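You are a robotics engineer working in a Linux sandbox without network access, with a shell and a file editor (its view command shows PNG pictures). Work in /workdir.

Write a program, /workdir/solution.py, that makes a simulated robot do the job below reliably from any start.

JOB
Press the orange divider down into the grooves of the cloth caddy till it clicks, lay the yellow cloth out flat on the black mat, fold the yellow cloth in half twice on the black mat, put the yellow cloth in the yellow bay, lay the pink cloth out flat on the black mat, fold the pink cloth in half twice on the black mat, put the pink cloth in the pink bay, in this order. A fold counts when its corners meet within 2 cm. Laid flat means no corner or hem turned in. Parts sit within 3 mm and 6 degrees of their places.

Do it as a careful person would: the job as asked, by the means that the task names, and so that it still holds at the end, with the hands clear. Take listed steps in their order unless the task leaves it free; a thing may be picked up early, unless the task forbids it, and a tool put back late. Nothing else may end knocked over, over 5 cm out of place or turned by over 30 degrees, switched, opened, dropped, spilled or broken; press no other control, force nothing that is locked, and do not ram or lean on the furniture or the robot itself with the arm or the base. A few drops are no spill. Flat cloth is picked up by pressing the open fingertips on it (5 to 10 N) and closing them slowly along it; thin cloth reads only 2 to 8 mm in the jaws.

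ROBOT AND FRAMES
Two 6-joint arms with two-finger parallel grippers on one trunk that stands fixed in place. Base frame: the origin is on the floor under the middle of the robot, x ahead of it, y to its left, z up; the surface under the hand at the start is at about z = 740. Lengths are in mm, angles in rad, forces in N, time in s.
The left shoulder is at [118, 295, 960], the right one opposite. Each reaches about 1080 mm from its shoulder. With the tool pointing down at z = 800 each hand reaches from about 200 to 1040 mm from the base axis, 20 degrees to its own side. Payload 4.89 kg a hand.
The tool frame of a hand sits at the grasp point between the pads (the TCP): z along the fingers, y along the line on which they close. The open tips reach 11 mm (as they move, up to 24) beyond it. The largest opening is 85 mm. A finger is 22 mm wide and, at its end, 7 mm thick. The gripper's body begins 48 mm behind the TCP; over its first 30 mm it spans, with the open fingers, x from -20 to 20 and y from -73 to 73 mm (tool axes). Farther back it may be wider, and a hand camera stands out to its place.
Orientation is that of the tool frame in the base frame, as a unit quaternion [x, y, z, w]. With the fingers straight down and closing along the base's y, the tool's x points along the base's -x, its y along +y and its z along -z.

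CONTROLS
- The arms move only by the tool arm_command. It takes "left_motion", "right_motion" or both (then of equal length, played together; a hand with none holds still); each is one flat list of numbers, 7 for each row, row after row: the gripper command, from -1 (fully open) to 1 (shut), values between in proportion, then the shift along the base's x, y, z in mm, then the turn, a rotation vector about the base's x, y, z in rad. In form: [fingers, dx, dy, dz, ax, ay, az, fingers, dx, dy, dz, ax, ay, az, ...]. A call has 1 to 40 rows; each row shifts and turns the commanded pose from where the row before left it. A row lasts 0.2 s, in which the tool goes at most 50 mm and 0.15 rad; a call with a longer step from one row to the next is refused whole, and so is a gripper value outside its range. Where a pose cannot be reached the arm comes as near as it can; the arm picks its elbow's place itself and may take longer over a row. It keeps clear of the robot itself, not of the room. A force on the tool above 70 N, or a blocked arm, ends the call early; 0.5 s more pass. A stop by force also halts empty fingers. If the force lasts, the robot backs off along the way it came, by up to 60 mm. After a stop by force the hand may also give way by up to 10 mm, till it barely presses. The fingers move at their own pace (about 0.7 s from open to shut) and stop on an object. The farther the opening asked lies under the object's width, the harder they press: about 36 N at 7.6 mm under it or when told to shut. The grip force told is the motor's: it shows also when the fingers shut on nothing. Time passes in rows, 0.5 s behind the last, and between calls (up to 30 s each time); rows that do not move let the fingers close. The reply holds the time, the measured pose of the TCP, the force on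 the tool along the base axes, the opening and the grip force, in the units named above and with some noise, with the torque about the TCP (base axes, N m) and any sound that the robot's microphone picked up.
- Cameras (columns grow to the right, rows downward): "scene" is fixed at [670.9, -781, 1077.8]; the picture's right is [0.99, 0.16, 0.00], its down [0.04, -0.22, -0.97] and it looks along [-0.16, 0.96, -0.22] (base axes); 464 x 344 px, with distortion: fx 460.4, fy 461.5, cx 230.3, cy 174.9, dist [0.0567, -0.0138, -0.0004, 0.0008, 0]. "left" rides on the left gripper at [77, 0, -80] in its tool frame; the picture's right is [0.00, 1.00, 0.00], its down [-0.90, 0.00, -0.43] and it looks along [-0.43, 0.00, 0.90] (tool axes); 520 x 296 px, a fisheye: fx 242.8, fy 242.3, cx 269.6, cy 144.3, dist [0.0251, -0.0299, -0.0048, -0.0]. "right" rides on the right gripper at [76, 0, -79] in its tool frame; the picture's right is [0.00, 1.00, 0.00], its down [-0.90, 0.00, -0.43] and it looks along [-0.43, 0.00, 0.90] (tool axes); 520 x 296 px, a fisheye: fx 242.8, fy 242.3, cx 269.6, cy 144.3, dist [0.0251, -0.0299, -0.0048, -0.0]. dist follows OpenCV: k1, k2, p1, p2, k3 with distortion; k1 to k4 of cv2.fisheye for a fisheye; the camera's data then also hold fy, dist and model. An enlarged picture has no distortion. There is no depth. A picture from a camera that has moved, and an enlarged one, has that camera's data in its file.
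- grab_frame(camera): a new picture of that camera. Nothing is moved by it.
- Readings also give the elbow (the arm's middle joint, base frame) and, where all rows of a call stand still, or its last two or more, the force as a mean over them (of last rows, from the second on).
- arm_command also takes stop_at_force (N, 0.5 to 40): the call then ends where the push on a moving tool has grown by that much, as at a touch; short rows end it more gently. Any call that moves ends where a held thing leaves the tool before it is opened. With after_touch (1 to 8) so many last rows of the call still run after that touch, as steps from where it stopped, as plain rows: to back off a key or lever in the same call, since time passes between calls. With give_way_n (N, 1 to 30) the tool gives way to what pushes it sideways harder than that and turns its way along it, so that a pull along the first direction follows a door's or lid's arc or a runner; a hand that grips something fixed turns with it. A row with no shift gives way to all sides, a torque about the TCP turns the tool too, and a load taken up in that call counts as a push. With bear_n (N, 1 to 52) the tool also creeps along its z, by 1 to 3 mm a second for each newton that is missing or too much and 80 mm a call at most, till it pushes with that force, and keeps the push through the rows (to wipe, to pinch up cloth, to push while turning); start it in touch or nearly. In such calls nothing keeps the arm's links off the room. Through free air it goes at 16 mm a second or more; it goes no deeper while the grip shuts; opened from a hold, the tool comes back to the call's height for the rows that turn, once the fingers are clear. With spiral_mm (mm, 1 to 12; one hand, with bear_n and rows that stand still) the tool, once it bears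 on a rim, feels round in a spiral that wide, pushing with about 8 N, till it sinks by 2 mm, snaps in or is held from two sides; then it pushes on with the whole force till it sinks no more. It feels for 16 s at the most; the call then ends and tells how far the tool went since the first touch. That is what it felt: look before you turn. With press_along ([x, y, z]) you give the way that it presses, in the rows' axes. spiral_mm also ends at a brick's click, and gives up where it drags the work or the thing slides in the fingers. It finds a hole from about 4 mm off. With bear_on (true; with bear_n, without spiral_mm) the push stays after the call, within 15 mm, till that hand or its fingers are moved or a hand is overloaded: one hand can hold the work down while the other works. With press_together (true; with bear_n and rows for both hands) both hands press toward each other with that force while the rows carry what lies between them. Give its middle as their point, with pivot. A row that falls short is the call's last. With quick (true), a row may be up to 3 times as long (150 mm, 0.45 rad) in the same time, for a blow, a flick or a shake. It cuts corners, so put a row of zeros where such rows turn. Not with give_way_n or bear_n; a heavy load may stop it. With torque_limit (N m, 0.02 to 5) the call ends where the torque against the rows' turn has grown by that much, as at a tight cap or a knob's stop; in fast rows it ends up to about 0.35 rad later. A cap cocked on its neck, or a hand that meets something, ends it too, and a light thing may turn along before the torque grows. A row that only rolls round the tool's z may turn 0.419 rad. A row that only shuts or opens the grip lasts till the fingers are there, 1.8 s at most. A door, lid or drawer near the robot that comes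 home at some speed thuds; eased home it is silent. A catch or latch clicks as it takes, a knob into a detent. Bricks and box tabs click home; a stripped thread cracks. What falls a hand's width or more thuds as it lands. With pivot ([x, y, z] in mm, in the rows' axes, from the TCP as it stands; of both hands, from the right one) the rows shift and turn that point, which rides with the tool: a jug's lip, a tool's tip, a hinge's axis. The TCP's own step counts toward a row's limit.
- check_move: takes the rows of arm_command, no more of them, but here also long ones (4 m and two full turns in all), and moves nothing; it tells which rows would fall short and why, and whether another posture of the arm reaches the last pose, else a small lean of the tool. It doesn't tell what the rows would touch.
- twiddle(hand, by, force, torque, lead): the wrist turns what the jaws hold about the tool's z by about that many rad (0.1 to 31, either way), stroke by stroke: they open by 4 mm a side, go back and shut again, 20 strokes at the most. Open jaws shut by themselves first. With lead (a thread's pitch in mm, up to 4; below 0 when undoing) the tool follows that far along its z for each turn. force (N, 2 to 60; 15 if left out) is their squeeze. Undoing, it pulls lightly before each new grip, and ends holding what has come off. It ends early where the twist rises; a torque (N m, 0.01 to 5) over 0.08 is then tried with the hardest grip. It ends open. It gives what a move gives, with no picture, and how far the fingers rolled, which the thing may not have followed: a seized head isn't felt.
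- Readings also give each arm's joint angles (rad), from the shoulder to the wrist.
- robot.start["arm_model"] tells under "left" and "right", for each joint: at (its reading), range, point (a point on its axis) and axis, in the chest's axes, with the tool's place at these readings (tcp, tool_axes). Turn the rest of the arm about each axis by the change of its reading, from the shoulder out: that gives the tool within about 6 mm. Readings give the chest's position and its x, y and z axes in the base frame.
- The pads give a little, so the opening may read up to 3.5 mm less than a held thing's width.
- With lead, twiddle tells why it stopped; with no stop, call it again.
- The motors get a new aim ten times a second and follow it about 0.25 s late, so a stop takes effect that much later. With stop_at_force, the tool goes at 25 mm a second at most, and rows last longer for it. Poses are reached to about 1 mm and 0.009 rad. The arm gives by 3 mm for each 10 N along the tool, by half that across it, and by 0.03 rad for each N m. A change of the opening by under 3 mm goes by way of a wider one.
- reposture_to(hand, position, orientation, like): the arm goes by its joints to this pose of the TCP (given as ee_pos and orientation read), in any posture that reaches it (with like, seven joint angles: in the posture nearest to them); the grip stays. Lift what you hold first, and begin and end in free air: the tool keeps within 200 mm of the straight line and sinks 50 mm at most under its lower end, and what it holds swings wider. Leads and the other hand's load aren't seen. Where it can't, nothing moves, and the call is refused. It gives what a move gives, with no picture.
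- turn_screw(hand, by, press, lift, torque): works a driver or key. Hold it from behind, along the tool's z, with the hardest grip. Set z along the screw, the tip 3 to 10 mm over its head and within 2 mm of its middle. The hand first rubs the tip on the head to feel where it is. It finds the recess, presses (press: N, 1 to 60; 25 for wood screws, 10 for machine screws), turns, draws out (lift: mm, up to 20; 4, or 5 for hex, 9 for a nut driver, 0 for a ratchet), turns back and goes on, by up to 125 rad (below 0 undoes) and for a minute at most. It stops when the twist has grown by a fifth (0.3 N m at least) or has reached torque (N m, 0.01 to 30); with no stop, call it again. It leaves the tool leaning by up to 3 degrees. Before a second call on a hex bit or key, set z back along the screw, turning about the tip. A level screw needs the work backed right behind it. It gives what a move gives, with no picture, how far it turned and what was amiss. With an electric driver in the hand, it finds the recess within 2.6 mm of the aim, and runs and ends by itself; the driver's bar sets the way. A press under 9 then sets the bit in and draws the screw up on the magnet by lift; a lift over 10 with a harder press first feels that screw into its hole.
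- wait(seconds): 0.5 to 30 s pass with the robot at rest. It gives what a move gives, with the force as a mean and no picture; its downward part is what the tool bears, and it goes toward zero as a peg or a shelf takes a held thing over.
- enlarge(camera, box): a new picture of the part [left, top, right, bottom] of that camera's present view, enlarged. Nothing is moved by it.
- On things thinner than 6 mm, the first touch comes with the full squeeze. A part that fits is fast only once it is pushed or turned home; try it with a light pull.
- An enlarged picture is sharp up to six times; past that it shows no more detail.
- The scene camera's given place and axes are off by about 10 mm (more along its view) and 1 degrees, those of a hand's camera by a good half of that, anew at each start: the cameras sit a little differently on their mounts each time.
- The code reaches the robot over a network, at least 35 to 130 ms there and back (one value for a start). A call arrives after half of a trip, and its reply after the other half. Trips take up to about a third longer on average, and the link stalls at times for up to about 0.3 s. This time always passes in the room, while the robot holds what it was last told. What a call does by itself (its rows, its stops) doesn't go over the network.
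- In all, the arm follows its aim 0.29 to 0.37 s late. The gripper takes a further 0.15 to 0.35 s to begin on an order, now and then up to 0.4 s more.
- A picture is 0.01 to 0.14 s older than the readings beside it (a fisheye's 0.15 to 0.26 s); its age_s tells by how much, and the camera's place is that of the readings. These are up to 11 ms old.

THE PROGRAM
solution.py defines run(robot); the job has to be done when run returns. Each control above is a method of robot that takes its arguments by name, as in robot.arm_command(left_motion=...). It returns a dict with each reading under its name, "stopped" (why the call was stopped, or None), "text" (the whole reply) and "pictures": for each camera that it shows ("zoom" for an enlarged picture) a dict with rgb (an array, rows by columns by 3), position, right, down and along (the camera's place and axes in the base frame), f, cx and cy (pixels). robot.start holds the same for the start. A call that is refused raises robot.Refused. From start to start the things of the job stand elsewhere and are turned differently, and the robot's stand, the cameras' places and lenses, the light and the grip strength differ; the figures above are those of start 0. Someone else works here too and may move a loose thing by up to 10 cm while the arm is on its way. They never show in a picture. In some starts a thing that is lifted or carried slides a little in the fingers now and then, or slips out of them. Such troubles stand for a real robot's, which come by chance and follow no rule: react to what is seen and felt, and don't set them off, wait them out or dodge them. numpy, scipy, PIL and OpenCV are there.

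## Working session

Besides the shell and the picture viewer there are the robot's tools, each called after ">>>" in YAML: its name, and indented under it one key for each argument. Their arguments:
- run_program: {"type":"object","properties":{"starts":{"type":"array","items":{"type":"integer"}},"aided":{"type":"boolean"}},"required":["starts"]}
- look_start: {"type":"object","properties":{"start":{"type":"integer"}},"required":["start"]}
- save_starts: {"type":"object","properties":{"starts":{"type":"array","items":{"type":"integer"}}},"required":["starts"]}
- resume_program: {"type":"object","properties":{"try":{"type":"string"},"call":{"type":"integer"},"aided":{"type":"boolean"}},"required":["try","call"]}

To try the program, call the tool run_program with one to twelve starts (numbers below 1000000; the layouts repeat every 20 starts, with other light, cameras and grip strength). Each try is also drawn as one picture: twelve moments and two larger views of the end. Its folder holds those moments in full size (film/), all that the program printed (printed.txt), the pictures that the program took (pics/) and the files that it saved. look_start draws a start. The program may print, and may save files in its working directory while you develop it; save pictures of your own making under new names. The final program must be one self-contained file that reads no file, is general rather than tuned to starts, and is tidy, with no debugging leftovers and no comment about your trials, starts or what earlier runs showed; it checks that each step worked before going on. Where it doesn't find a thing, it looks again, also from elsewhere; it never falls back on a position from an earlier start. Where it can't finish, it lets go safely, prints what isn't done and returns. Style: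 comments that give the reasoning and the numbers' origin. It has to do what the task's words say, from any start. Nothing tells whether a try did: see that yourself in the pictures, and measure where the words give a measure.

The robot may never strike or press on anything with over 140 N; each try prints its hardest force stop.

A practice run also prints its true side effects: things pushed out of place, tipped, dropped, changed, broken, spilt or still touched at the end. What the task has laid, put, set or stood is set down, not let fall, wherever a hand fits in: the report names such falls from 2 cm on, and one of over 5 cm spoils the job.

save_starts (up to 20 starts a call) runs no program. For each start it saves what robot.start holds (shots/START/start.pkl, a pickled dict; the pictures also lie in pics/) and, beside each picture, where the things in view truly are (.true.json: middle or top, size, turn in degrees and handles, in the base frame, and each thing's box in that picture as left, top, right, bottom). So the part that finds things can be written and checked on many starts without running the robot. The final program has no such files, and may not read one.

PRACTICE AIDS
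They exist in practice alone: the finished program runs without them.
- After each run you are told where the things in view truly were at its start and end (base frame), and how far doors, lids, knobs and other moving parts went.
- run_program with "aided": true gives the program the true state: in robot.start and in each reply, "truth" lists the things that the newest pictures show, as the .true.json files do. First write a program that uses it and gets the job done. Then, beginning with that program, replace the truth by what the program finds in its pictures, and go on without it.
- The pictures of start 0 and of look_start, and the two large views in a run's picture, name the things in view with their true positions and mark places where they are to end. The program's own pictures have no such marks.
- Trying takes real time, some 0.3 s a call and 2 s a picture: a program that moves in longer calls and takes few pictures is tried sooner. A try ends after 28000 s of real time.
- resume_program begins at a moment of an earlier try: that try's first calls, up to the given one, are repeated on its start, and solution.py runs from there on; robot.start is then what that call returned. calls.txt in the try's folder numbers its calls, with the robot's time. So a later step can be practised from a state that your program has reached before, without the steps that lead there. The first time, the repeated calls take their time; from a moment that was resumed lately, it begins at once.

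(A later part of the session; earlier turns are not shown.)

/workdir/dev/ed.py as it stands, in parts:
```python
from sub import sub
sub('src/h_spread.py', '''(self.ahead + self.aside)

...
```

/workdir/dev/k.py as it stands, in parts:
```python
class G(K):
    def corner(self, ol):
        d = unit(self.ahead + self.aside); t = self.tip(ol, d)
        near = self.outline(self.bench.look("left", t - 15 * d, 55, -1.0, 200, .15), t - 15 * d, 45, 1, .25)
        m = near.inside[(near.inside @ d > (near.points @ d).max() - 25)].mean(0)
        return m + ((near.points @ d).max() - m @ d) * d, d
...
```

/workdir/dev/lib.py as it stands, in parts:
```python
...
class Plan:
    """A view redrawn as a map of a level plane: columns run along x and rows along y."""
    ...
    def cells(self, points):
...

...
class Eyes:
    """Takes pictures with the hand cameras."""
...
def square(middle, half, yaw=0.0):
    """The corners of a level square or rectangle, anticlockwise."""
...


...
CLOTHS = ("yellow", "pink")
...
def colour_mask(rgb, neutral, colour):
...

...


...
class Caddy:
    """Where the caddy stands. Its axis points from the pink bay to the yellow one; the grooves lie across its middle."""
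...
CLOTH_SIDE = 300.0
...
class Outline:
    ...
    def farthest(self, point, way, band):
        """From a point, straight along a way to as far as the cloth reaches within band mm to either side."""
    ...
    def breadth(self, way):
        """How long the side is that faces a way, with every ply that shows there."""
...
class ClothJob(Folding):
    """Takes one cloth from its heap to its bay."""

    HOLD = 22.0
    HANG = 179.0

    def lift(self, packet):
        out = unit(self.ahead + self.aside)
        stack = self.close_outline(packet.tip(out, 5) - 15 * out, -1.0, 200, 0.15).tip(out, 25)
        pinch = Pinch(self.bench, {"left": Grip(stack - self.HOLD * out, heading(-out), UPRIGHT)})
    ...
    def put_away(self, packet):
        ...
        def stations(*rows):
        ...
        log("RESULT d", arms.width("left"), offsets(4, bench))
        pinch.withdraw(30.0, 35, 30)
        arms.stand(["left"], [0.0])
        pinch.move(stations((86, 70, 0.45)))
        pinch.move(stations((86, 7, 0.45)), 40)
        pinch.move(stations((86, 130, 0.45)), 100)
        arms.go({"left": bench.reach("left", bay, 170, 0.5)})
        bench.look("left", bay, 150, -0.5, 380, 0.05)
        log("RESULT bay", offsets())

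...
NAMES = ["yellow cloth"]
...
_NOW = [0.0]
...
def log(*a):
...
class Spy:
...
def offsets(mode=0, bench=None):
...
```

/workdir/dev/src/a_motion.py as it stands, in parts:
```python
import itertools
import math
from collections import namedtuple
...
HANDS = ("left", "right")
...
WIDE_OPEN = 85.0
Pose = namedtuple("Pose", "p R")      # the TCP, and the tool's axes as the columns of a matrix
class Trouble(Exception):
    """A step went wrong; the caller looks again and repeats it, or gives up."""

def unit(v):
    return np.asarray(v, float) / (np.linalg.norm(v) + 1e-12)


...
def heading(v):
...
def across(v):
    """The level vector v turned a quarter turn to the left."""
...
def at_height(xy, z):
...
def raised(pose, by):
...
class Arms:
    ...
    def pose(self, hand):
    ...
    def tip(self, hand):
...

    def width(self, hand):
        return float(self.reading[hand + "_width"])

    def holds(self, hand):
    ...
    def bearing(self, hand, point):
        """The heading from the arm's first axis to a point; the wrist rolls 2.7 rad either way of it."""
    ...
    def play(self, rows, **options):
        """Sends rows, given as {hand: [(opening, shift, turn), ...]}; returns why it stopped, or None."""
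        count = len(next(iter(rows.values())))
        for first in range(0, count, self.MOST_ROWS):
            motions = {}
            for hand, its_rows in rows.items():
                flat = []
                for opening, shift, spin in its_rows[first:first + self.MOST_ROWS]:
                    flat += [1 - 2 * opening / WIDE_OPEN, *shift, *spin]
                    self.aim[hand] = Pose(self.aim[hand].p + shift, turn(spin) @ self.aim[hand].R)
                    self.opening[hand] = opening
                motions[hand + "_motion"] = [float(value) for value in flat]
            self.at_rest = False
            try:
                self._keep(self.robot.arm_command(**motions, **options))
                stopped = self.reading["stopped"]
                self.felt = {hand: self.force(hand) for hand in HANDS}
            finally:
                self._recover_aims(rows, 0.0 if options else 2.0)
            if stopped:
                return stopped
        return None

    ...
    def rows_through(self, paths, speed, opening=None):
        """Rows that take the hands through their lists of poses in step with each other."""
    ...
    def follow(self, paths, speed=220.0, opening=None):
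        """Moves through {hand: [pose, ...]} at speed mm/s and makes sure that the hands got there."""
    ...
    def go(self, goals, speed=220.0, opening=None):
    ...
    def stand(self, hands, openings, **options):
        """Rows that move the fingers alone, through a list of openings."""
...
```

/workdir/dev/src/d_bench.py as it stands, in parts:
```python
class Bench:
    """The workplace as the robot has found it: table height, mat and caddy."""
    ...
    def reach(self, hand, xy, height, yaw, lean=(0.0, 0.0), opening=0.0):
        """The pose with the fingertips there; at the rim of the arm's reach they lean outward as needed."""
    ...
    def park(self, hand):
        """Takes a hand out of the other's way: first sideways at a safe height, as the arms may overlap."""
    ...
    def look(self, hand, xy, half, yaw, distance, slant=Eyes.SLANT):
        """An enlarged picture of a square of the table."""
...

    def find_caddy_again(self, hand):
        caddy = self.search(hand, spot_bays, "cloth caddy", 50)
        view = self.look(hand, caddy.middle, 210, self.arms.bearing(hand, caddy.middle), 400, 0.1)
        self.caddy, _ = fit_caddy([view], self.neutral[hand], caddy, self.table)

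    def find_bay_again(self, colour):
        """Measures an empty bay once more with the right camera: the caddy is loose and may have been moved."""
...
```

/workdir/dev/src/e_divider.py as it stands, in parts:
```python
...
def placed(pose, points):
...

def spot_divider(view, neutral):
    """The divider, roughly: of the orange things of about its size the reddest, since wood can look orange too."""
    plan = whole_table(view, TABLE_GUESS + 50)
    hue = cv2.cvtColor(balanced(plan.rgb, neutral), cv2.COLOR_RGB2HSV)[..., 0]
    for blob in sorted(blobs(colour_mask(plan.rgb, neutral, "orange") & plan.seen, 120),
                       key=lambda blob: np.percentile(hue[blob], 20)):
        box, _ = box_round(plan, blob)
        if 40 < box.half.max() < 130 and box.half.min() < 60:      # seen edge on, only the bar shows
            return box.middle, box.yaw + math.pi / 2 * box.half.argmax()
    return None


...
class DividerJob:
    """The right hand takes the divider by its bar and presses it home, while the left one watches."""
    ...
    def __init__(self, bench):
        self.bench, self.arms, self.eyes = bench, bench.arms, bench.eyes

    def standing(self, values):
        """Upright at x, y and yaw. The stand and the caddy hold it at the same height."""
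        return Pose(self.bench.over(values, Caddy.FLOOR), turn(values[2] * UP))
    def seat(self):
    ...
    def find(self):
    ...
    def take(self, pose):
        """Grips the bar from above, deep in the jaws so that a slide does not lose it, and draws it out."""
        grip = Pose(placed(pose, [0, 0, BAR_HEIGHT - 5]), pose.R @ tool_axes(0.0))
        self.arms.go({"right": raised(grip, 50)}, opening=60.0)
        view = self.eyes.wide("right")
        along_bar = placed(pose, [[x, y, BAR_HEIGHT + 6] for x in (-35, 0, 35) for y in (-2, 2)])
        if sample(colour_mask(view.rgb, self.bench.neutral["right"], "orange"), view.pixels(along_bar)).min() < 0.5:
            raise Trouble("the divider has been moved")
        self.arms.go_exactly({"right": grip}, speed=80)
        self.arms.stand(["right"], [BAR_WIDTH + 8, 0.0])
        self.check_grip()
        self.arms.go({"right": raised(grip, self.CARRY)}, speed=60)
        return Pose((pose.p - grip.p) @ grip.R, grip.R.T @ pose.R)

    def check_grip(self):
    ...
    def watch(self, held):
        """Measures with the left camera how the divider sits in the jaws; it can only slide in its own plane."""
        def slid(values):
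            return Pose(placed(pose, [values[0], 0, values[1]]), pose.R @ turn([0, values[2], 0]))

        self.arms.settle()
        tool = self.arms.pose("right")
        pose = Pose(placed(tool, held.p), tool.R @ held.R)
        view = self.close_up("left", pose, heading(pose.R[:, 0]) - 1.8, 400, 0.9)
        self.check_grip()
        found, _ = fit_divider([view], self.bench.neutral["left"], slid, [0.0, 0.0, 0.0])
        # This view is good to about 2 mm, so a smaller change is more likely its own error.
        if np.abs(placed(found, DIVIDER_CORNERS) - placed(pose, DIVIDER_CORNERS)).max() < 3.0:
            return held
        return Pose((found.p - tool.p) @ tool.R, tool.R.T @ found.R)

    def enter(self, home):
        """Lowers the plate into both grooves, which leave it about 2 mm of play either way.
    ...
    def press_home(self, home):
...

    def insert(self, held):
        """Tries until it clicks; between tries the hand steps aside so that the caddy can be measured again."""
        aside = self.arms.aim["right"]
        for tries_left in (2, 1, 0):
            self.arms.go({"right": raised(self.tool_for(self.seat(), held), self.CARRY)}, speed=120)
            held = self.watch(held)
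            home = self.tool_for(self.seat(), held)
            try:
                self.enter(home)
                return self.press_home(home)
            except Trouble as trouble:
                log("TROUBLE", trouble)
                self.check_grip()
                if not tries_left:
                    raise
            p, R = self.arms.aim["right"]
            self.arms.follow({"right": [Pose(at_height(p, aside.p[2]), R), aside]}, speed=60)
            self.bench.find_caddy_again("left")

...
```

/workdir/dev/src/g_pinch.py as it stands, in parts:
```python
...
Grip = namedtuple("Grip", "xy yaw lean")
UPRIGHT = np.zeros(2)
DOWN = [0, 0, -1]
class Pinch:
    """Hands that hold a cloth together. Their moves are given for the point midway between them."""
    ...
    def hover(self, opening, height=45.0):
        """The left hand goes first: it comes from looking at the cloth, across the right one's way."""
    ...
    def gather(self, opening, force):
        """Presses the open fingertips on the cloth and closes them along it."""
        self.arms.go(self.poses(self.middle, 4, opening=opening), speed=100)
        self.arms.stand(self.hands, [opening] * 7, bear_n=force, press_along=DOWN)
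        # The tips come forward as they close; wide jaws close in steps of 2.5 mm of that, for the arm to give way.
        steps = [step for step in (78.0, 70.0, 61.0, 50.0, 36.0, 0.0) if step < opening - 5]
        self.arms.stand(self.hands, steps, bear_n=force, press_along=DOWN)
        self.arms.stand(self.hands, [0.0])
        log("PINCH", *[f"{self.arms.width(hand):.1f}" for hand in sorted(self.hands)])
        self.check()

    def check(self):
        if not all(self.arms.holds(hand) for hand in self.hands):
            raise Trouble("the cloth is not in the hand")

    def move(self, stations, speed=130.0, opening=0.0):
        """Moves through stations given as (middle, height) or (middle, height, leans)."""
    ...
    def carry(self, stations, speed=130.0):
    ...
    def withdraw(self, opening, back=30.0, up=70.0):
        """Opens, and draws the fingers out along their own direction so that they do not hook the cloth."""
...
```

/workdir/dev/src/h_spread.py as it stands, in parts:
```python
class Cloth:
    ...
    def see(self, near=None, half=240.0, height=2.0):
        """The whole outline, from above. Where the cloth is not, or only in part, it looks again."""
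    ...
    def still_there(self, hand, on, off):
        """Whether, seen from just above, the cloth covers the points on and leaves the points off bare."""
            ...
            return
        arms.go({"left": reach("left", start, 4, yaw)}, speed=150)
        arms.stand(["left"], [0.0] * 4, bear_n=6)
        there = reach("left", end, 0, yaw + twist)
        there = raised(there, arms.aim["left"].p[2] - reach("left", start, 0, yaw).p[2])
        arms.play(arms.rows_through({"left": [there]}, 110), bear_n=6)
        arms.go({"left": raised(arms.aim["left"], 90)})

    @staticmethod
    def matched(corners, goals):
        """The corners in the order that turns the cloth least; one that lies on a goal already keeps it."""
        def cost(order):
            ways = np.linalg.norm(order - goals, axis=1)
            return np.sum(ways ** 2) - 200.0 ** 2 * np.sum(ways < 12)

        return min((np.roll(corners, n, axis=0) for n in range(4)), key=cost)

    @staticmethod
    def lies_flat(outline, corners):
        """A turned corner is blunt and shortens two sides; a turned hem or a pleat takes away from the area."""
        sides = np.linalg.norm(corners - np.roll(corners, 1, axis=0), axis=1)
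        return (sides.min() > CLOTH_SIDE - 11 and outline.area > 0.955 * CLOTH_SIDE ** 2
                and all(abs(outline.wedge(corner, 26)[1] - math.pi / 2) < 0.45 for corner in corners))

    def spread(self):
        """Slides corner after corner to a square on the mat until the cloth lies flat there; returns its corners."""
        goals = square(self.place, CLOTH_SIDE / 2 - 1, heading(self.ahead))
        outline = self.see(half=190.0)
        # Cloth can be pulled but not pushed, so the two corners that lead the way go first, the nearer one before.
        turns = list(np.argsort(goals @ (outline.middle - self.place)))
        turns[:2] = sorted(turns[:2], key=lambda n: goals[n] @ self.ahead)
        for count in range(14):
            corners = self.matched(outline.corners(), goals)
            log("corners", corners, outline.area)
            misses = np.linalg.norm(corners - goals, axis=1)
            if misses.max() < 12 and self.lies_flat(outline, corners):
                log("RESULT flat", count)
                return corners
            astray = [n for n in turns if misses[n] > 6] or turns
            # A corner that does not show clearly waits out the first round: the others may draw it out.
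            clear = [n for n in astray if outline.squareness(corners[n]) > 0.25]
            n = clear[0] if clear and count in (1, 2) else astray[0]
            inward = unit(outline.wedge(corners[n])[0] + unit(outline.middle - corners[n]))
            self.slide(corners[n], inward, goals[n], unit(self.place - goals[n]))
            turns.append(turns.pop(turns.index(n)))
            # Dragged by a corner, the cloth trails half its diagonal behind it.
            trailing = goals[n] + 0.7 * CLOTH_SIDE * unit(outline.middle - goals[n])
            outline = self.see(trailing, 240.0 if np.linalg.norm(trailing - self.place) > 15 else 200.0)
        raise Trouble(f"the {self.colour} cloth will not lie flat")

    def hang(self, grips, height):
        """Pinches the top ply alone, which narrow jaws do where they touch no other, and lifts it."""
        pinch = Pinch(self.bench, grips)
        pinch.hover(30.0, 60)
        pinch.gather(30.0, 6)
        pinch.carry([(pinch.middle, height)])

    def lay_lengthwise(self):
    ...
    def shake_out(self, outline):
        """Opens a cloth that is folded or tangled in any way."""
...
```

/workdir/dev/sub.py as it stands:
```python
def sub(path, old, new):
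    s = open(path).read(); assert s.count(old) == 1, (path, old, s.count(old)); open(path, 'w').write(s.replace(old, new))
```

View /workdir/dev/m.png

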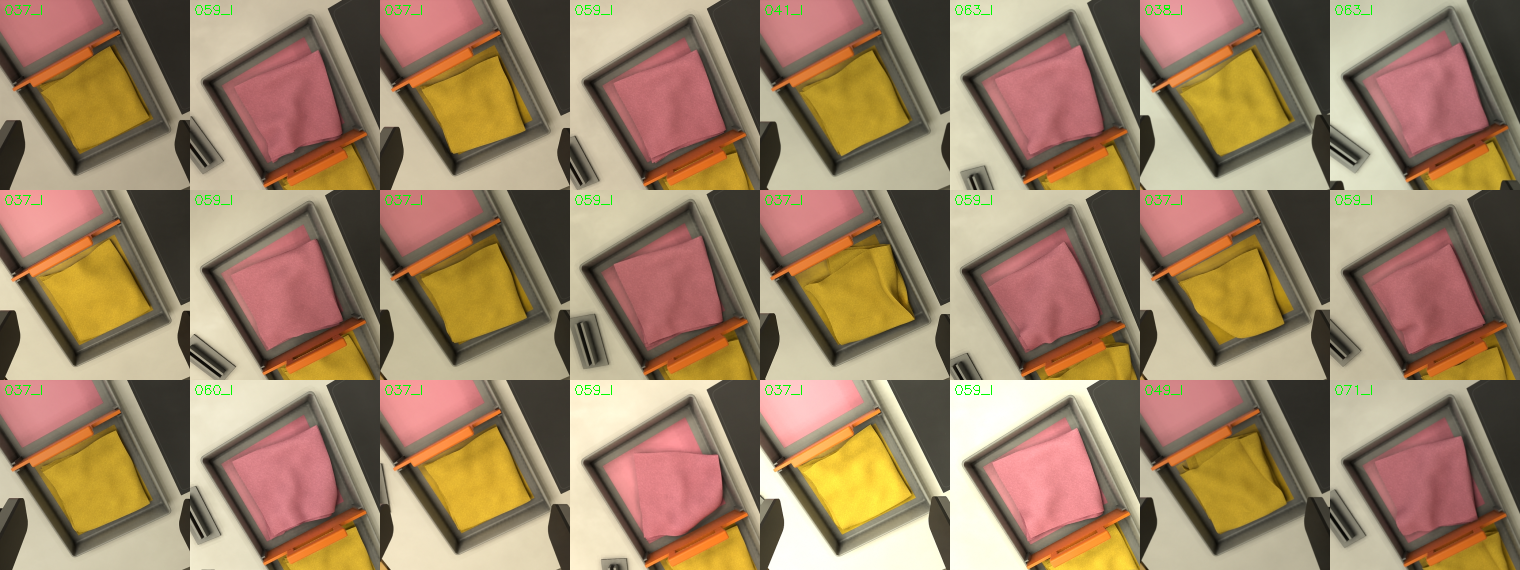

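```bash
cd /workdir/dev && cp -r src src_old_0215 && cat > src/i_fold.py <<'EOF'


# ----------------------------------------------------------------------------------------------
# Folding a cloth
# ----------------------------------------------------------------------------------------------

class Folding(Cloth):
    """Folds a cloth by lifting it along its middle line: the halves hang level and are laid down together.

    Folded once it is a strip that runs ahead, with its crease on the right. Folded twice it is a
    packet, with the four corners stacked at its far left."""

    SIZES = {1: (CLOTH_SIDE, CLOTH_SIDE / 2), 2: (CLOTH_SIDE / 2, CLOTH_SIDE / 2)}
    HANGING = CLOTH_SIDE / 2 + 10       # from this height the halves hang just clear of the mat

    def __init__(self, bench, colour):
        super().__init__(bench, colour)
        self.folds = 0      # how many have been begun

    def frame(self, outline):
        """The folded cloth's corners, the near right one first, and the direction of its sides that run ahead."""
        upright = square(outline.middle, np.array(self.SIZES[self.folds]) / 2, heading(self.ahead))
        corners = self.matched(outline.corners(), upright)
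        return corners, unit(corners[1] + corners[2] - corners[0] - corners[3])

    def overhang(self, outline):
        """How far plies stick out beyond the size of an exact fold, in mm; infinite for any other shape."""
        along = self.frame(outline)[1]
        length, width = self.SIZES[self.folds]
        sides = np.array([outline.breadth(way) for way in (along, -along, across(along), -across(along))])
        excess = sides - [width, width, length, length]
        log("RESULT sz", sides.astype(int), int(outline.area / 100), offsets(2 if self.folds == 1 else 0))
        # A ply that lies askew or is tucked in shortens a side, and changes the area.
        if excess.min() < -8 or not 0.95 < outline.area / (length * width) < 1.1:
            return math.inf
        return excess.max()

    def take(self, pinch, opening, force, beyond, height=45.0):
        """Pinches the cloth up, once a last look has shown it under the left hand and not at the point beyond."""
        pinch.hover(opening, height)
        grip = pinch.grips["left"].xy
        if not self.still_there("left", [grip + 8 * unit(grip - beyond)], [beyond]):
            raise Trouble(f"the {self.colour} cloth has been moved")
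        pinch.gather(opening, force)

    def close_outline(self, point, yaw, distance, slant):
        near = self.outline(self.bench.look("left", point, 55, yaw, distance, slant), point, 45, 1, 0.25)
        if near is None:
            raise Trouble(f"the {self.colour} cloth has been moved")
        return near

    def fold_once(self, corners):
        """The hands take the middles of the near and the far hem, the 22 mm wide fingers just inside them."""
        near, far = (corners[0] + corners[3]) / 2, (corners[1] + corners[2]) / 2
        along = unit(far - near)
        aside, yaw = across(along), heading(along)
        pinch = Pinch(self.bench, {"right": Grip(near + 13 * along, yaw, UPRIGHT),
                                   "left": Grip(far - 12 * along - 1.5 * aside, yaw, UPRIGHT)})
        self.take(pinch, 40.0, 7, far + 14 * along)
        self.folds = 1
        start = pinch.middle
        pinch.carry([(start, 60)])
        # Drawn 3 mm apart, the hands keep the crease from sagging.
        pinch.grips["right"] = Grip(near + 10 * along, yaw, -0.15 * along)
        # The hands travel 70 mm farther than they sink, which drags the hems out from under the halves.
        end = start + ((self.place - start) @ aside - 113) * aside
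        pinch.carry([(start + 32 * aside, self.HANGING), (end + 220 * aside, self.HANGING)])
        pinch.carry([(end + 148 * aside, 110), (end + 48 * aside, 26), (end, 9)], 100)
        # Leaving sideways and low, the trailing finger strokes the pinched ridge flat.
        self.arms.stand(HANDS, [30.0])
        pinch.move([(end, 5), (end - 40 * aside, 5)], 40, 30.0)
        pinch.withdraw(30.0)
        return self.see(end + 62 * aside, 180)

    def pinch_strip(self, strip, inside):
        """Pinches the middles of the strip's hems and of its crease; returns the pinch and the strip's direction.

        Both hems come up only if the fingertips touch both. So the left hand leans in over them, and
        sets the lower edge of its tips only so many mm inside the outline."""
        corners, along = self.frame(strip)
        aside, lean = across(along), 0.5
        crease = strip.farthest((corners[0] + corners[1]) / 2, -aside, 25)
        hem = strip.farthest((corners[2] + corners[3]) / 2, aside, 25)
        near = self.close_outline(hem, heading(-aside), 190, Eyes.SLANT)
        first, second = (near.farthest(hem + way * along, aside, 4) for way in (-23, 23))     # under each finger
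        hem, outward = (first + second) / 2, across(unit(second - first))
        pinch = Pinch(self.bench, {"left": Grip(hem - (9.2 + inside) * outward, heading(-outward), -lean * outward),
                                   "right": Grip(crease + 13 * aside, heading(aside), 0.1 * aside)})
        self.take(pinch, 40.0, 7, hem + 12 * outward, 30)
        return pinch, along

    def fold_again(self, strip):
        """The strip is lifted across its middle and laid down toward the robot."""
        def station(way, height, tilt, back=0.0):
            # The crease is stiffer than the hems and hangs lower, so the right hand carries 14 mm higher.
            # Toward the end both lean back, to lay the pinched ridge down rather than leave it standing.
            return (pinch.middle + way * along, {"left": height, "right": height + 14.0 * tilt},
                    {"left": 0.7 * back * along, "right": 0.4 * back * along})

        inside = 0.7
        for _ in range(5):
            pinch, along = self.pinch_strip(strip, inside)
            # One hem, doubled in the pinch, reads up to 3 mm.
            if self.arms.width("left") > 3.05 and self.arms.holds("right"):
                break
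            if self.arms.width("left") <= 3.05:
                inside += -1.2 if self.arms.holds("left") else 2.0
            pinch.give_back(45.0)
            strip = self.see(strip.middle, 180)
            self.overhang(strip)
        else:
            raise Trouble(f"the hems of the {self.colour} cloth do not come up together")
        self.folds = 2
        top = self.HANGING + 5
        pinch.carry([station(0, 55, 0.3)])
        pinch.carry([station(0, 80, 0.5), station(32, top, 1), station(135, top, 1)])
        pinch.carry([station(68, 110, 1, 0.3), station(-32, 26, 0.5, 1), station(-140, 10, 0, 1)], 100)
        pinch.withdraw(26.0)
        return self.see(pinch.middle - 80 * along, 130, 4)

    def pinch_stack(self, packet):
        """Pinches the four corners as one; returns the pinch and the direction in which they point.

        Wide open, 22 mm behind the tip, the fingers straddle the stack and reach the mat, so that
        they sweep every ply together."""
        along = self.frame(packet)[1]
        out = unit(along + across(along))
        stack = self.close_outline(packet.tip(out, 5) - 15 * out, -1.0, 200, 0.15).tip(out, 25)
        pinch = Pinch(self.bench, {"left": Grip(stack - 22.0 * out, heading(-out), UPRIGHT)})
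        self.take(pinch, WIDE_OPEN, 9, stack + 6 * out)
        pinch.check()
        return pinch, out

    def lay_stack(self, pinch, way, stations, speed):
        """Leads the stack through stations (along the way, height, lean), lets go and pats it flat.

        The lean points the corners ahead, so that they do not fall back on the packet."""
        def path(*rows):
            return [(pinch.middle + ahead * way, height, {"left": lean * way}) for ahead, height, lean in rows]

        end, low, _ = stations[-1]
        pinch.carry(path(*stations), speed)
        pinch.withdraw(30.0, 35, 30)
        self.arms.stand(["left"], [0.0])
        pinch.move(path((end, low + 60, 0.45)))
        pinch.move(path((end, low - 1.5, 0.45)), 40)
        pinch.move(path((end, low + 120, 0.45)), 100)

    def square_up(self, packet):
        """Draws the packet a little way by its corners, which brings those that stick out back to the others."""
        pinch, out = self.pinch_stack(packet)
        self.lay_stack(pinch, out, [(0, 50, 0.3), (30, 45, 0.6), (70, 5, 0.6)], 100)
        return self.see(packet.middle + 70 * out, 130, 4)
EOF
cat > src/j_bay.py <<'EOF'


# ----------------------------------------------------------------------------------------------
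# The whole job
# ----------------------------------------------------------------------------------------------

class ClothJob(Folding):
    """Takes one cloth from its heap to its bay."""

    # The corners have to meet within 20 mm. A ply that sticks out leaves another as much short,
    # so the outline shows about half of their distance.
    MOST_OVERHANG = 11.0

    def fold(self):
        """Takes up the work from the state in which the cloth is seen to be; returns the packet's outline."""
        outline = self.see(half=190.0)
        if self.folds and self.overhang(outline) > self.folds * self.MOST_OVERHANG:
            self.shake_out(outline)
            self.folds, outline = 0, self.see()
        if self.folds == 0:
            outline = self.fold_once(self.spread(outline))
            if self.overhang(outline) > self.MOST_OVERHANG:
                raise Trouble(f"the corners of the {self.colour} cloth do not meet")
        if self.folds == 1:
            outline = self.fold_again(outline)
        # Each squaring up takes the packet 50 mm toward the mat's far left corner.
        while self.MOST_OVERHANG < (overhang := self.overhang(outline)) < 2 * self.MOST_OVERHANG:
            if (outline.points - self.bench.mat.middle).max() > self.bench.mat.half.min() - 60:
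                break
            outline = self.square_up(outline)
        if overhang > self.MOST_OVERHANG:
            raise Trouble(f"the corners of the {self.colour} cloth do not meet")
        return outline

    def put_away(self, packet):
        """Carries the packet hanging by its corners, and draws it into the bay along the diagonal."""
        bench, arms = self.bench, self.arms
        bench.find_bay_again(self.colour)
        bench.park("right")
        pinch, out = self.pinch_stack(packet)
        thickness = arms.width("left")
        # An arc that peels the packet off the mat without dragging it; it then hangs 180 mm deep.
        pinch.carry([(pinch.middle - back * out, height) for back, height in ((11, 54), (45, 125), (107, 199), (125, 219))])

        # It comes in over the bay's outer corner on the mat's side, so that it never crosses the divider.
        bay, outward = bench.caddy.bay(self.colour), bench.caddy.outward(self.colour)
        way = -unit(outward + np.sign(across(outward) @ (bench.mat.middle - bay)) * across(outward))
        yaw = min(heading(-way), arms.bearing("left", bay) + 2.58)
        # The wrist rolls in three stages, to go round on the side where it has room.
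        for xy, stage in (((bench.mat.middle + bay - 190 * way) / 2, -0.8), (bay - 190 * way, min(yaw, math.pi / 4))):
            Pinch(bench, {"left": Grip(xy, stage, UPRIGHT)}).carry([(xy, 220)])
        pinch = Pinch(bench, {"left": Grip(bay, yaw, UPRIGHT)})
        pinch.carry([(bay - 195 * way, 215), (bay - 195 * way, 170)])
        if arms.width("left") < 0.5 * thickness:        # the squeeze alone thins the stack by up to 40 %
            raise Trouble("a corner has slipped out of the jaws")
        # The lower end lands outside the caddy and trails in over the rim, which keeps the packet stretched.
        self.lay_stack(pinch, way, [(-150, 125, 0), (-90, 90, 0.15), (-30, 70, 0.4), (30, 55, 0.6), (65, 35, 0.6),
                                    (86, Caddy.FLOOR + 4, 0.6)], 80)
        arms.go({"left": bench.reach("left", bay, 170, 0.5)})

    def check_bay(self):
        """Nothing may be left in the jaws, on the rim or outside the bay."""
        bench, caddy = self.bench, self.bench.caddy
        bay = caddy.bay(self.colour)
        if self.arms.holds("left"):
            raise Trouble(f"the {self.colour} cloth has stayed in the hand")
        plan = Plan(bench.look("left", bay, 150, -0.5, 380, 0.05), bench.table + Caddy.RIM, bay, 150)
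        inside = plan.cells(square(bay, Caddy.BAY_HALF + 4, caddy.yaw)).round().astype(np.int32)
        outside = cv2.fillConvexPoly((colour_mask(plan.rgb, bench.neutral["left"], self.colour) & plan.seen).astype(np.uint8), inside, 0)
        log("RESULT bay", offsets(), ndimage.binary_opening(outside, iterations=3).sum())
        if ndimage.binary_opening(outside, iterations=3).sum() > 400:
            raise Trouble(f"the {self.colour} cloth hangs over the rim")

    def set_down(self):
        """After a mishap: lays on the mat what the hands still hold, and lifts them clear."""
        arms = self.arms
        holding = [hand for hand in HANDS if arms.holds(hand)]
        if holding:
            pinch = Pinch(self.bench, {hand: Grip(arms.tip(hand)[:2], arms.yaw(hand), UPRIGHT) for hand in holding})
            place = pinch.middle
            if np.abs(place - self.bench.mat.middle).max() > self.bench.mat.half.min():
                place = self.bench.mat.middle
                pinch.move([(pinch.middle, 300), (place, 300)])
            pinch.move([(place, 15)], 100)
            self.last_seen = place
        arms.stand(HANDS, [45.0])
        arms.go({hand: raised(arms.aim[hand], max(0.0, self.bench.table + 130 - arms.tip(hand)[2])) for hand in HANDS}, 100)

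    def run(self):
        def attempt():
            self.put_away(self.fold())
            self.check_bay()

        keep_trying(attempt, 6, self.set_down)


def run(robot):
    """Does the steps in their order, and stops at the first that cannot be done."""
    bench = Bench(robot)
    steps = [("the divider is not pressed home", lambda: (bench.survey(), DividerJob(bench).run()))]
    steps += [(f"the {colour} cloth does not lie folded in its bay", lambda colour=colour: ClothJob(bench, colour).run())
              for colour in CLOTHS]
    try:
        while steps:
            steps[0][1]()
            steps.pop(0)
        print("The job is done.")
    except Trouble as trouble:
        print(f"Stopped because {trouble}. Not done:", "; ".join(name for name, _ in steps))
    for hand in HANDS:
        with contextlib.suppress(Trouble):
            bench.park(hand)
EOF
python3 - <<'EOF'
from sub import sub
sub('src/a_motion.py', 'import itertools\n', 'import contextlib\nimport itertools\n')
sub('src/a_motion.py', '''def unit(v):''', '''def keep_trying(step, tries, tidy_up=lambda: None):
    for tries_left in reversed(range(tries)):
        try:
            return step()
        except Trouble as trouble:
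            log("TROUBLE", trouble)
            tidy_up()
            if not tries_left:
                raise


def unit(v):''')
sub('src/a_motion.py', '''    def width(self, hand):''', '''    def yaw(self, hand):
        return heading(-self.pose(hand).R[:, 0])

    def width(self, hand):''')
sub('src/a_motion.py', '''            finally:
                self._recover_aims''', '''            except self.robot.Refused as refusal:
                raise Trouble(f"a move was refused ({refusal})") from None
            finally:
                self._recover_aims''')
sub('src/g_pinch.py', '''for hand in sorted(self.hands)])
        self.check()
''', '''for hand in sorted(self.hands)])

    def give_back(self, opening):
        """Undoes a pinch: opening while they press, the fingertips smooth the ridge out again."""
        self.arms.stand(self.hands, [opening], bear_n=5, press_along=DOWN)
        self.withdraw(opening)
''')
sub('src/h_spread.py', '''    def spread(self):''', '''    def spread(self, outline):''')
sub('src/h_spread.py', '''        outline = self.see(half=190.0)
''', '')
sub('src/h_spread.py', '''        pinch.gather(30.0, 6)
''', '''        pinch.gather(30.0, 6)
        pinch.check()
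''')
sub('src/d_bench.py', '''    def find_caddy_again(self, hand):''', '''    def survey(self):
        keep_trying(self.survey_mat, 2)
        keep_trying(self.survey_caddy, 2)

    def find_caddy_again(self, hand):''')
# the divider
sub('src/e_divider.py', '''        self.bench, self.arms, self.eyes = bench, bench.arms, bench.eyes
''', '''        self.bench, self.arms, self.eyes = bench, bench.arms, bench.eyes
        self.taken_from = None      # the divider's pose before it was drawn out
        self.held = None            # its pose in the tool frame
''')
sub('src/e_divider.py', '''        self.check_grip()
        self.arms.go({"right": raised(grip, self.CARRY)}, speed=60)
        return Pose((pose.p - grip.p) @ grip.R, grip.R.T @ pose.R)
''', '''        self.check_grip()
        self.taken_from, self.held = pose, seen_from(grip, pose)
        self.arms.go({"right": raised(grip, self.CARRY)}, speed=60)
''')
sub('src/e_divider.py', '''def spot_divider(''', '''def seen_from(frame, pose):
    return Pose((pose.p - frame.p) @ frame.R, frame.R.T @ pose.R)


def spot_divider(''')
sub('src/e_divider.py', '''    @staticmethod
    def tool_for(pose, held):
        """The tool pose that brings the divider to a pose; held is its pose in the tool frame."""
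        R = pose.R @ held.R.T
        return Pose(pose.p - R @ held.p, R)

    def watch(self, held):''', '''    def tool_for(self, pose):
        """The tool pose that brings the divider to a pose."""
        R = pose.R @ self.held.R.T
        return Pose(pose.p - R @ self.held.p, R)

    def watch(self):''')
sub('src/e_divider.py', 'Pose(placed(tool, held.p), tool.R @ held.R)', 'Pose(placed(tool, self.held.p), tool.R @ self.held.R)')
sub('src/e_divider.py', '''.max() < 3.0:
            return held
        return Pose((found.p - tool.p) @ tool.R, tool.R.T @ found.R)
''', '''.max() > 3.0:
            self.held = seen_from(tool, found)
''')
s = open('src/e_divider.py').read()
s = s[:s.index('    def insert(self, held):')] + '''    def draw_out(self, *then):
        p, R = self.arms.aim["right"]
        clear = Pose(at_height(p, self.tool_for(self.taken_from).p[2] + self.CARRY), R)
        self.arms.follow({"right": [clear, raised(self.tool_for(self.taken_from), self.CARRY)]}, speed=60)

    def insert(self):
        """Tries until it clicks; between tries the hand steps aside so that the caddy can be measured again."""
        for tries_left in (2, 1, 0):
            self.arms.go({"right": raised(self.tool_for(self.seat()), self.CARRY)}, speed=120)
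            self.watch()
            home = self.tool_for(self.seat())
            try:
                self.enter(home)
                return self.press_home(home)
            except Trouble as trouble:
                log("TROUBLE", trouble)
                self.check_grip()
                if not tries_left:
                    raise
            self.draw_out()
            self.bench.find_caddy_again("left")

    def let_go(self):
        self.held = None
        self.arms.stand(["right"], [50.0])
        self.arms.go({"right": raised(self.arms.aim["right"], 70)}, speed=120)
        self.bench.park("left")

    def put_back(self):
        """After a mishap: a divider that is still in the hand goes back to where it stood."""
        if self.held is not None and self.arms.holds("right"):
            self.draw_out()
            self.arms.play(self.arms.rows_through({"right": [self.tool_for(self.taken_from)]}, 25), stop_at_force=5)
        self.let_go()

    def run(self):
        def attempt():
            self.take(self.find())
            self.insert()

        keep_trying(attempt, 3, self.put_back)
        self.let_go()
'''
s = s.replace("def draw_out(self, *then):", 'def draw_out(self):\n        """Lifts the divider clear, and holds it over the place from which it was taken."""')
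open('src/e_divider.py', 'w').write(s)
EOF
cat > full.py <<'EOF'
_main = run
_cj = ClothJob.run
def _cjrun(self):
    NAMES[:] = [self.colour + " cloth"]; log("VARIANT |", self.colour[0]); _cj(self)
ClothJob.run = _cjrun
def run(robot):
    NAMES[:] = []
    _main(Spy(robot))
    log("RESULT end", int(_NOW[0]))
EOF
./mk.sh full.py; python3 --version
```

```text
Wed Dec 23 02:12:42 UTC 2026
Python 3.13.15
```

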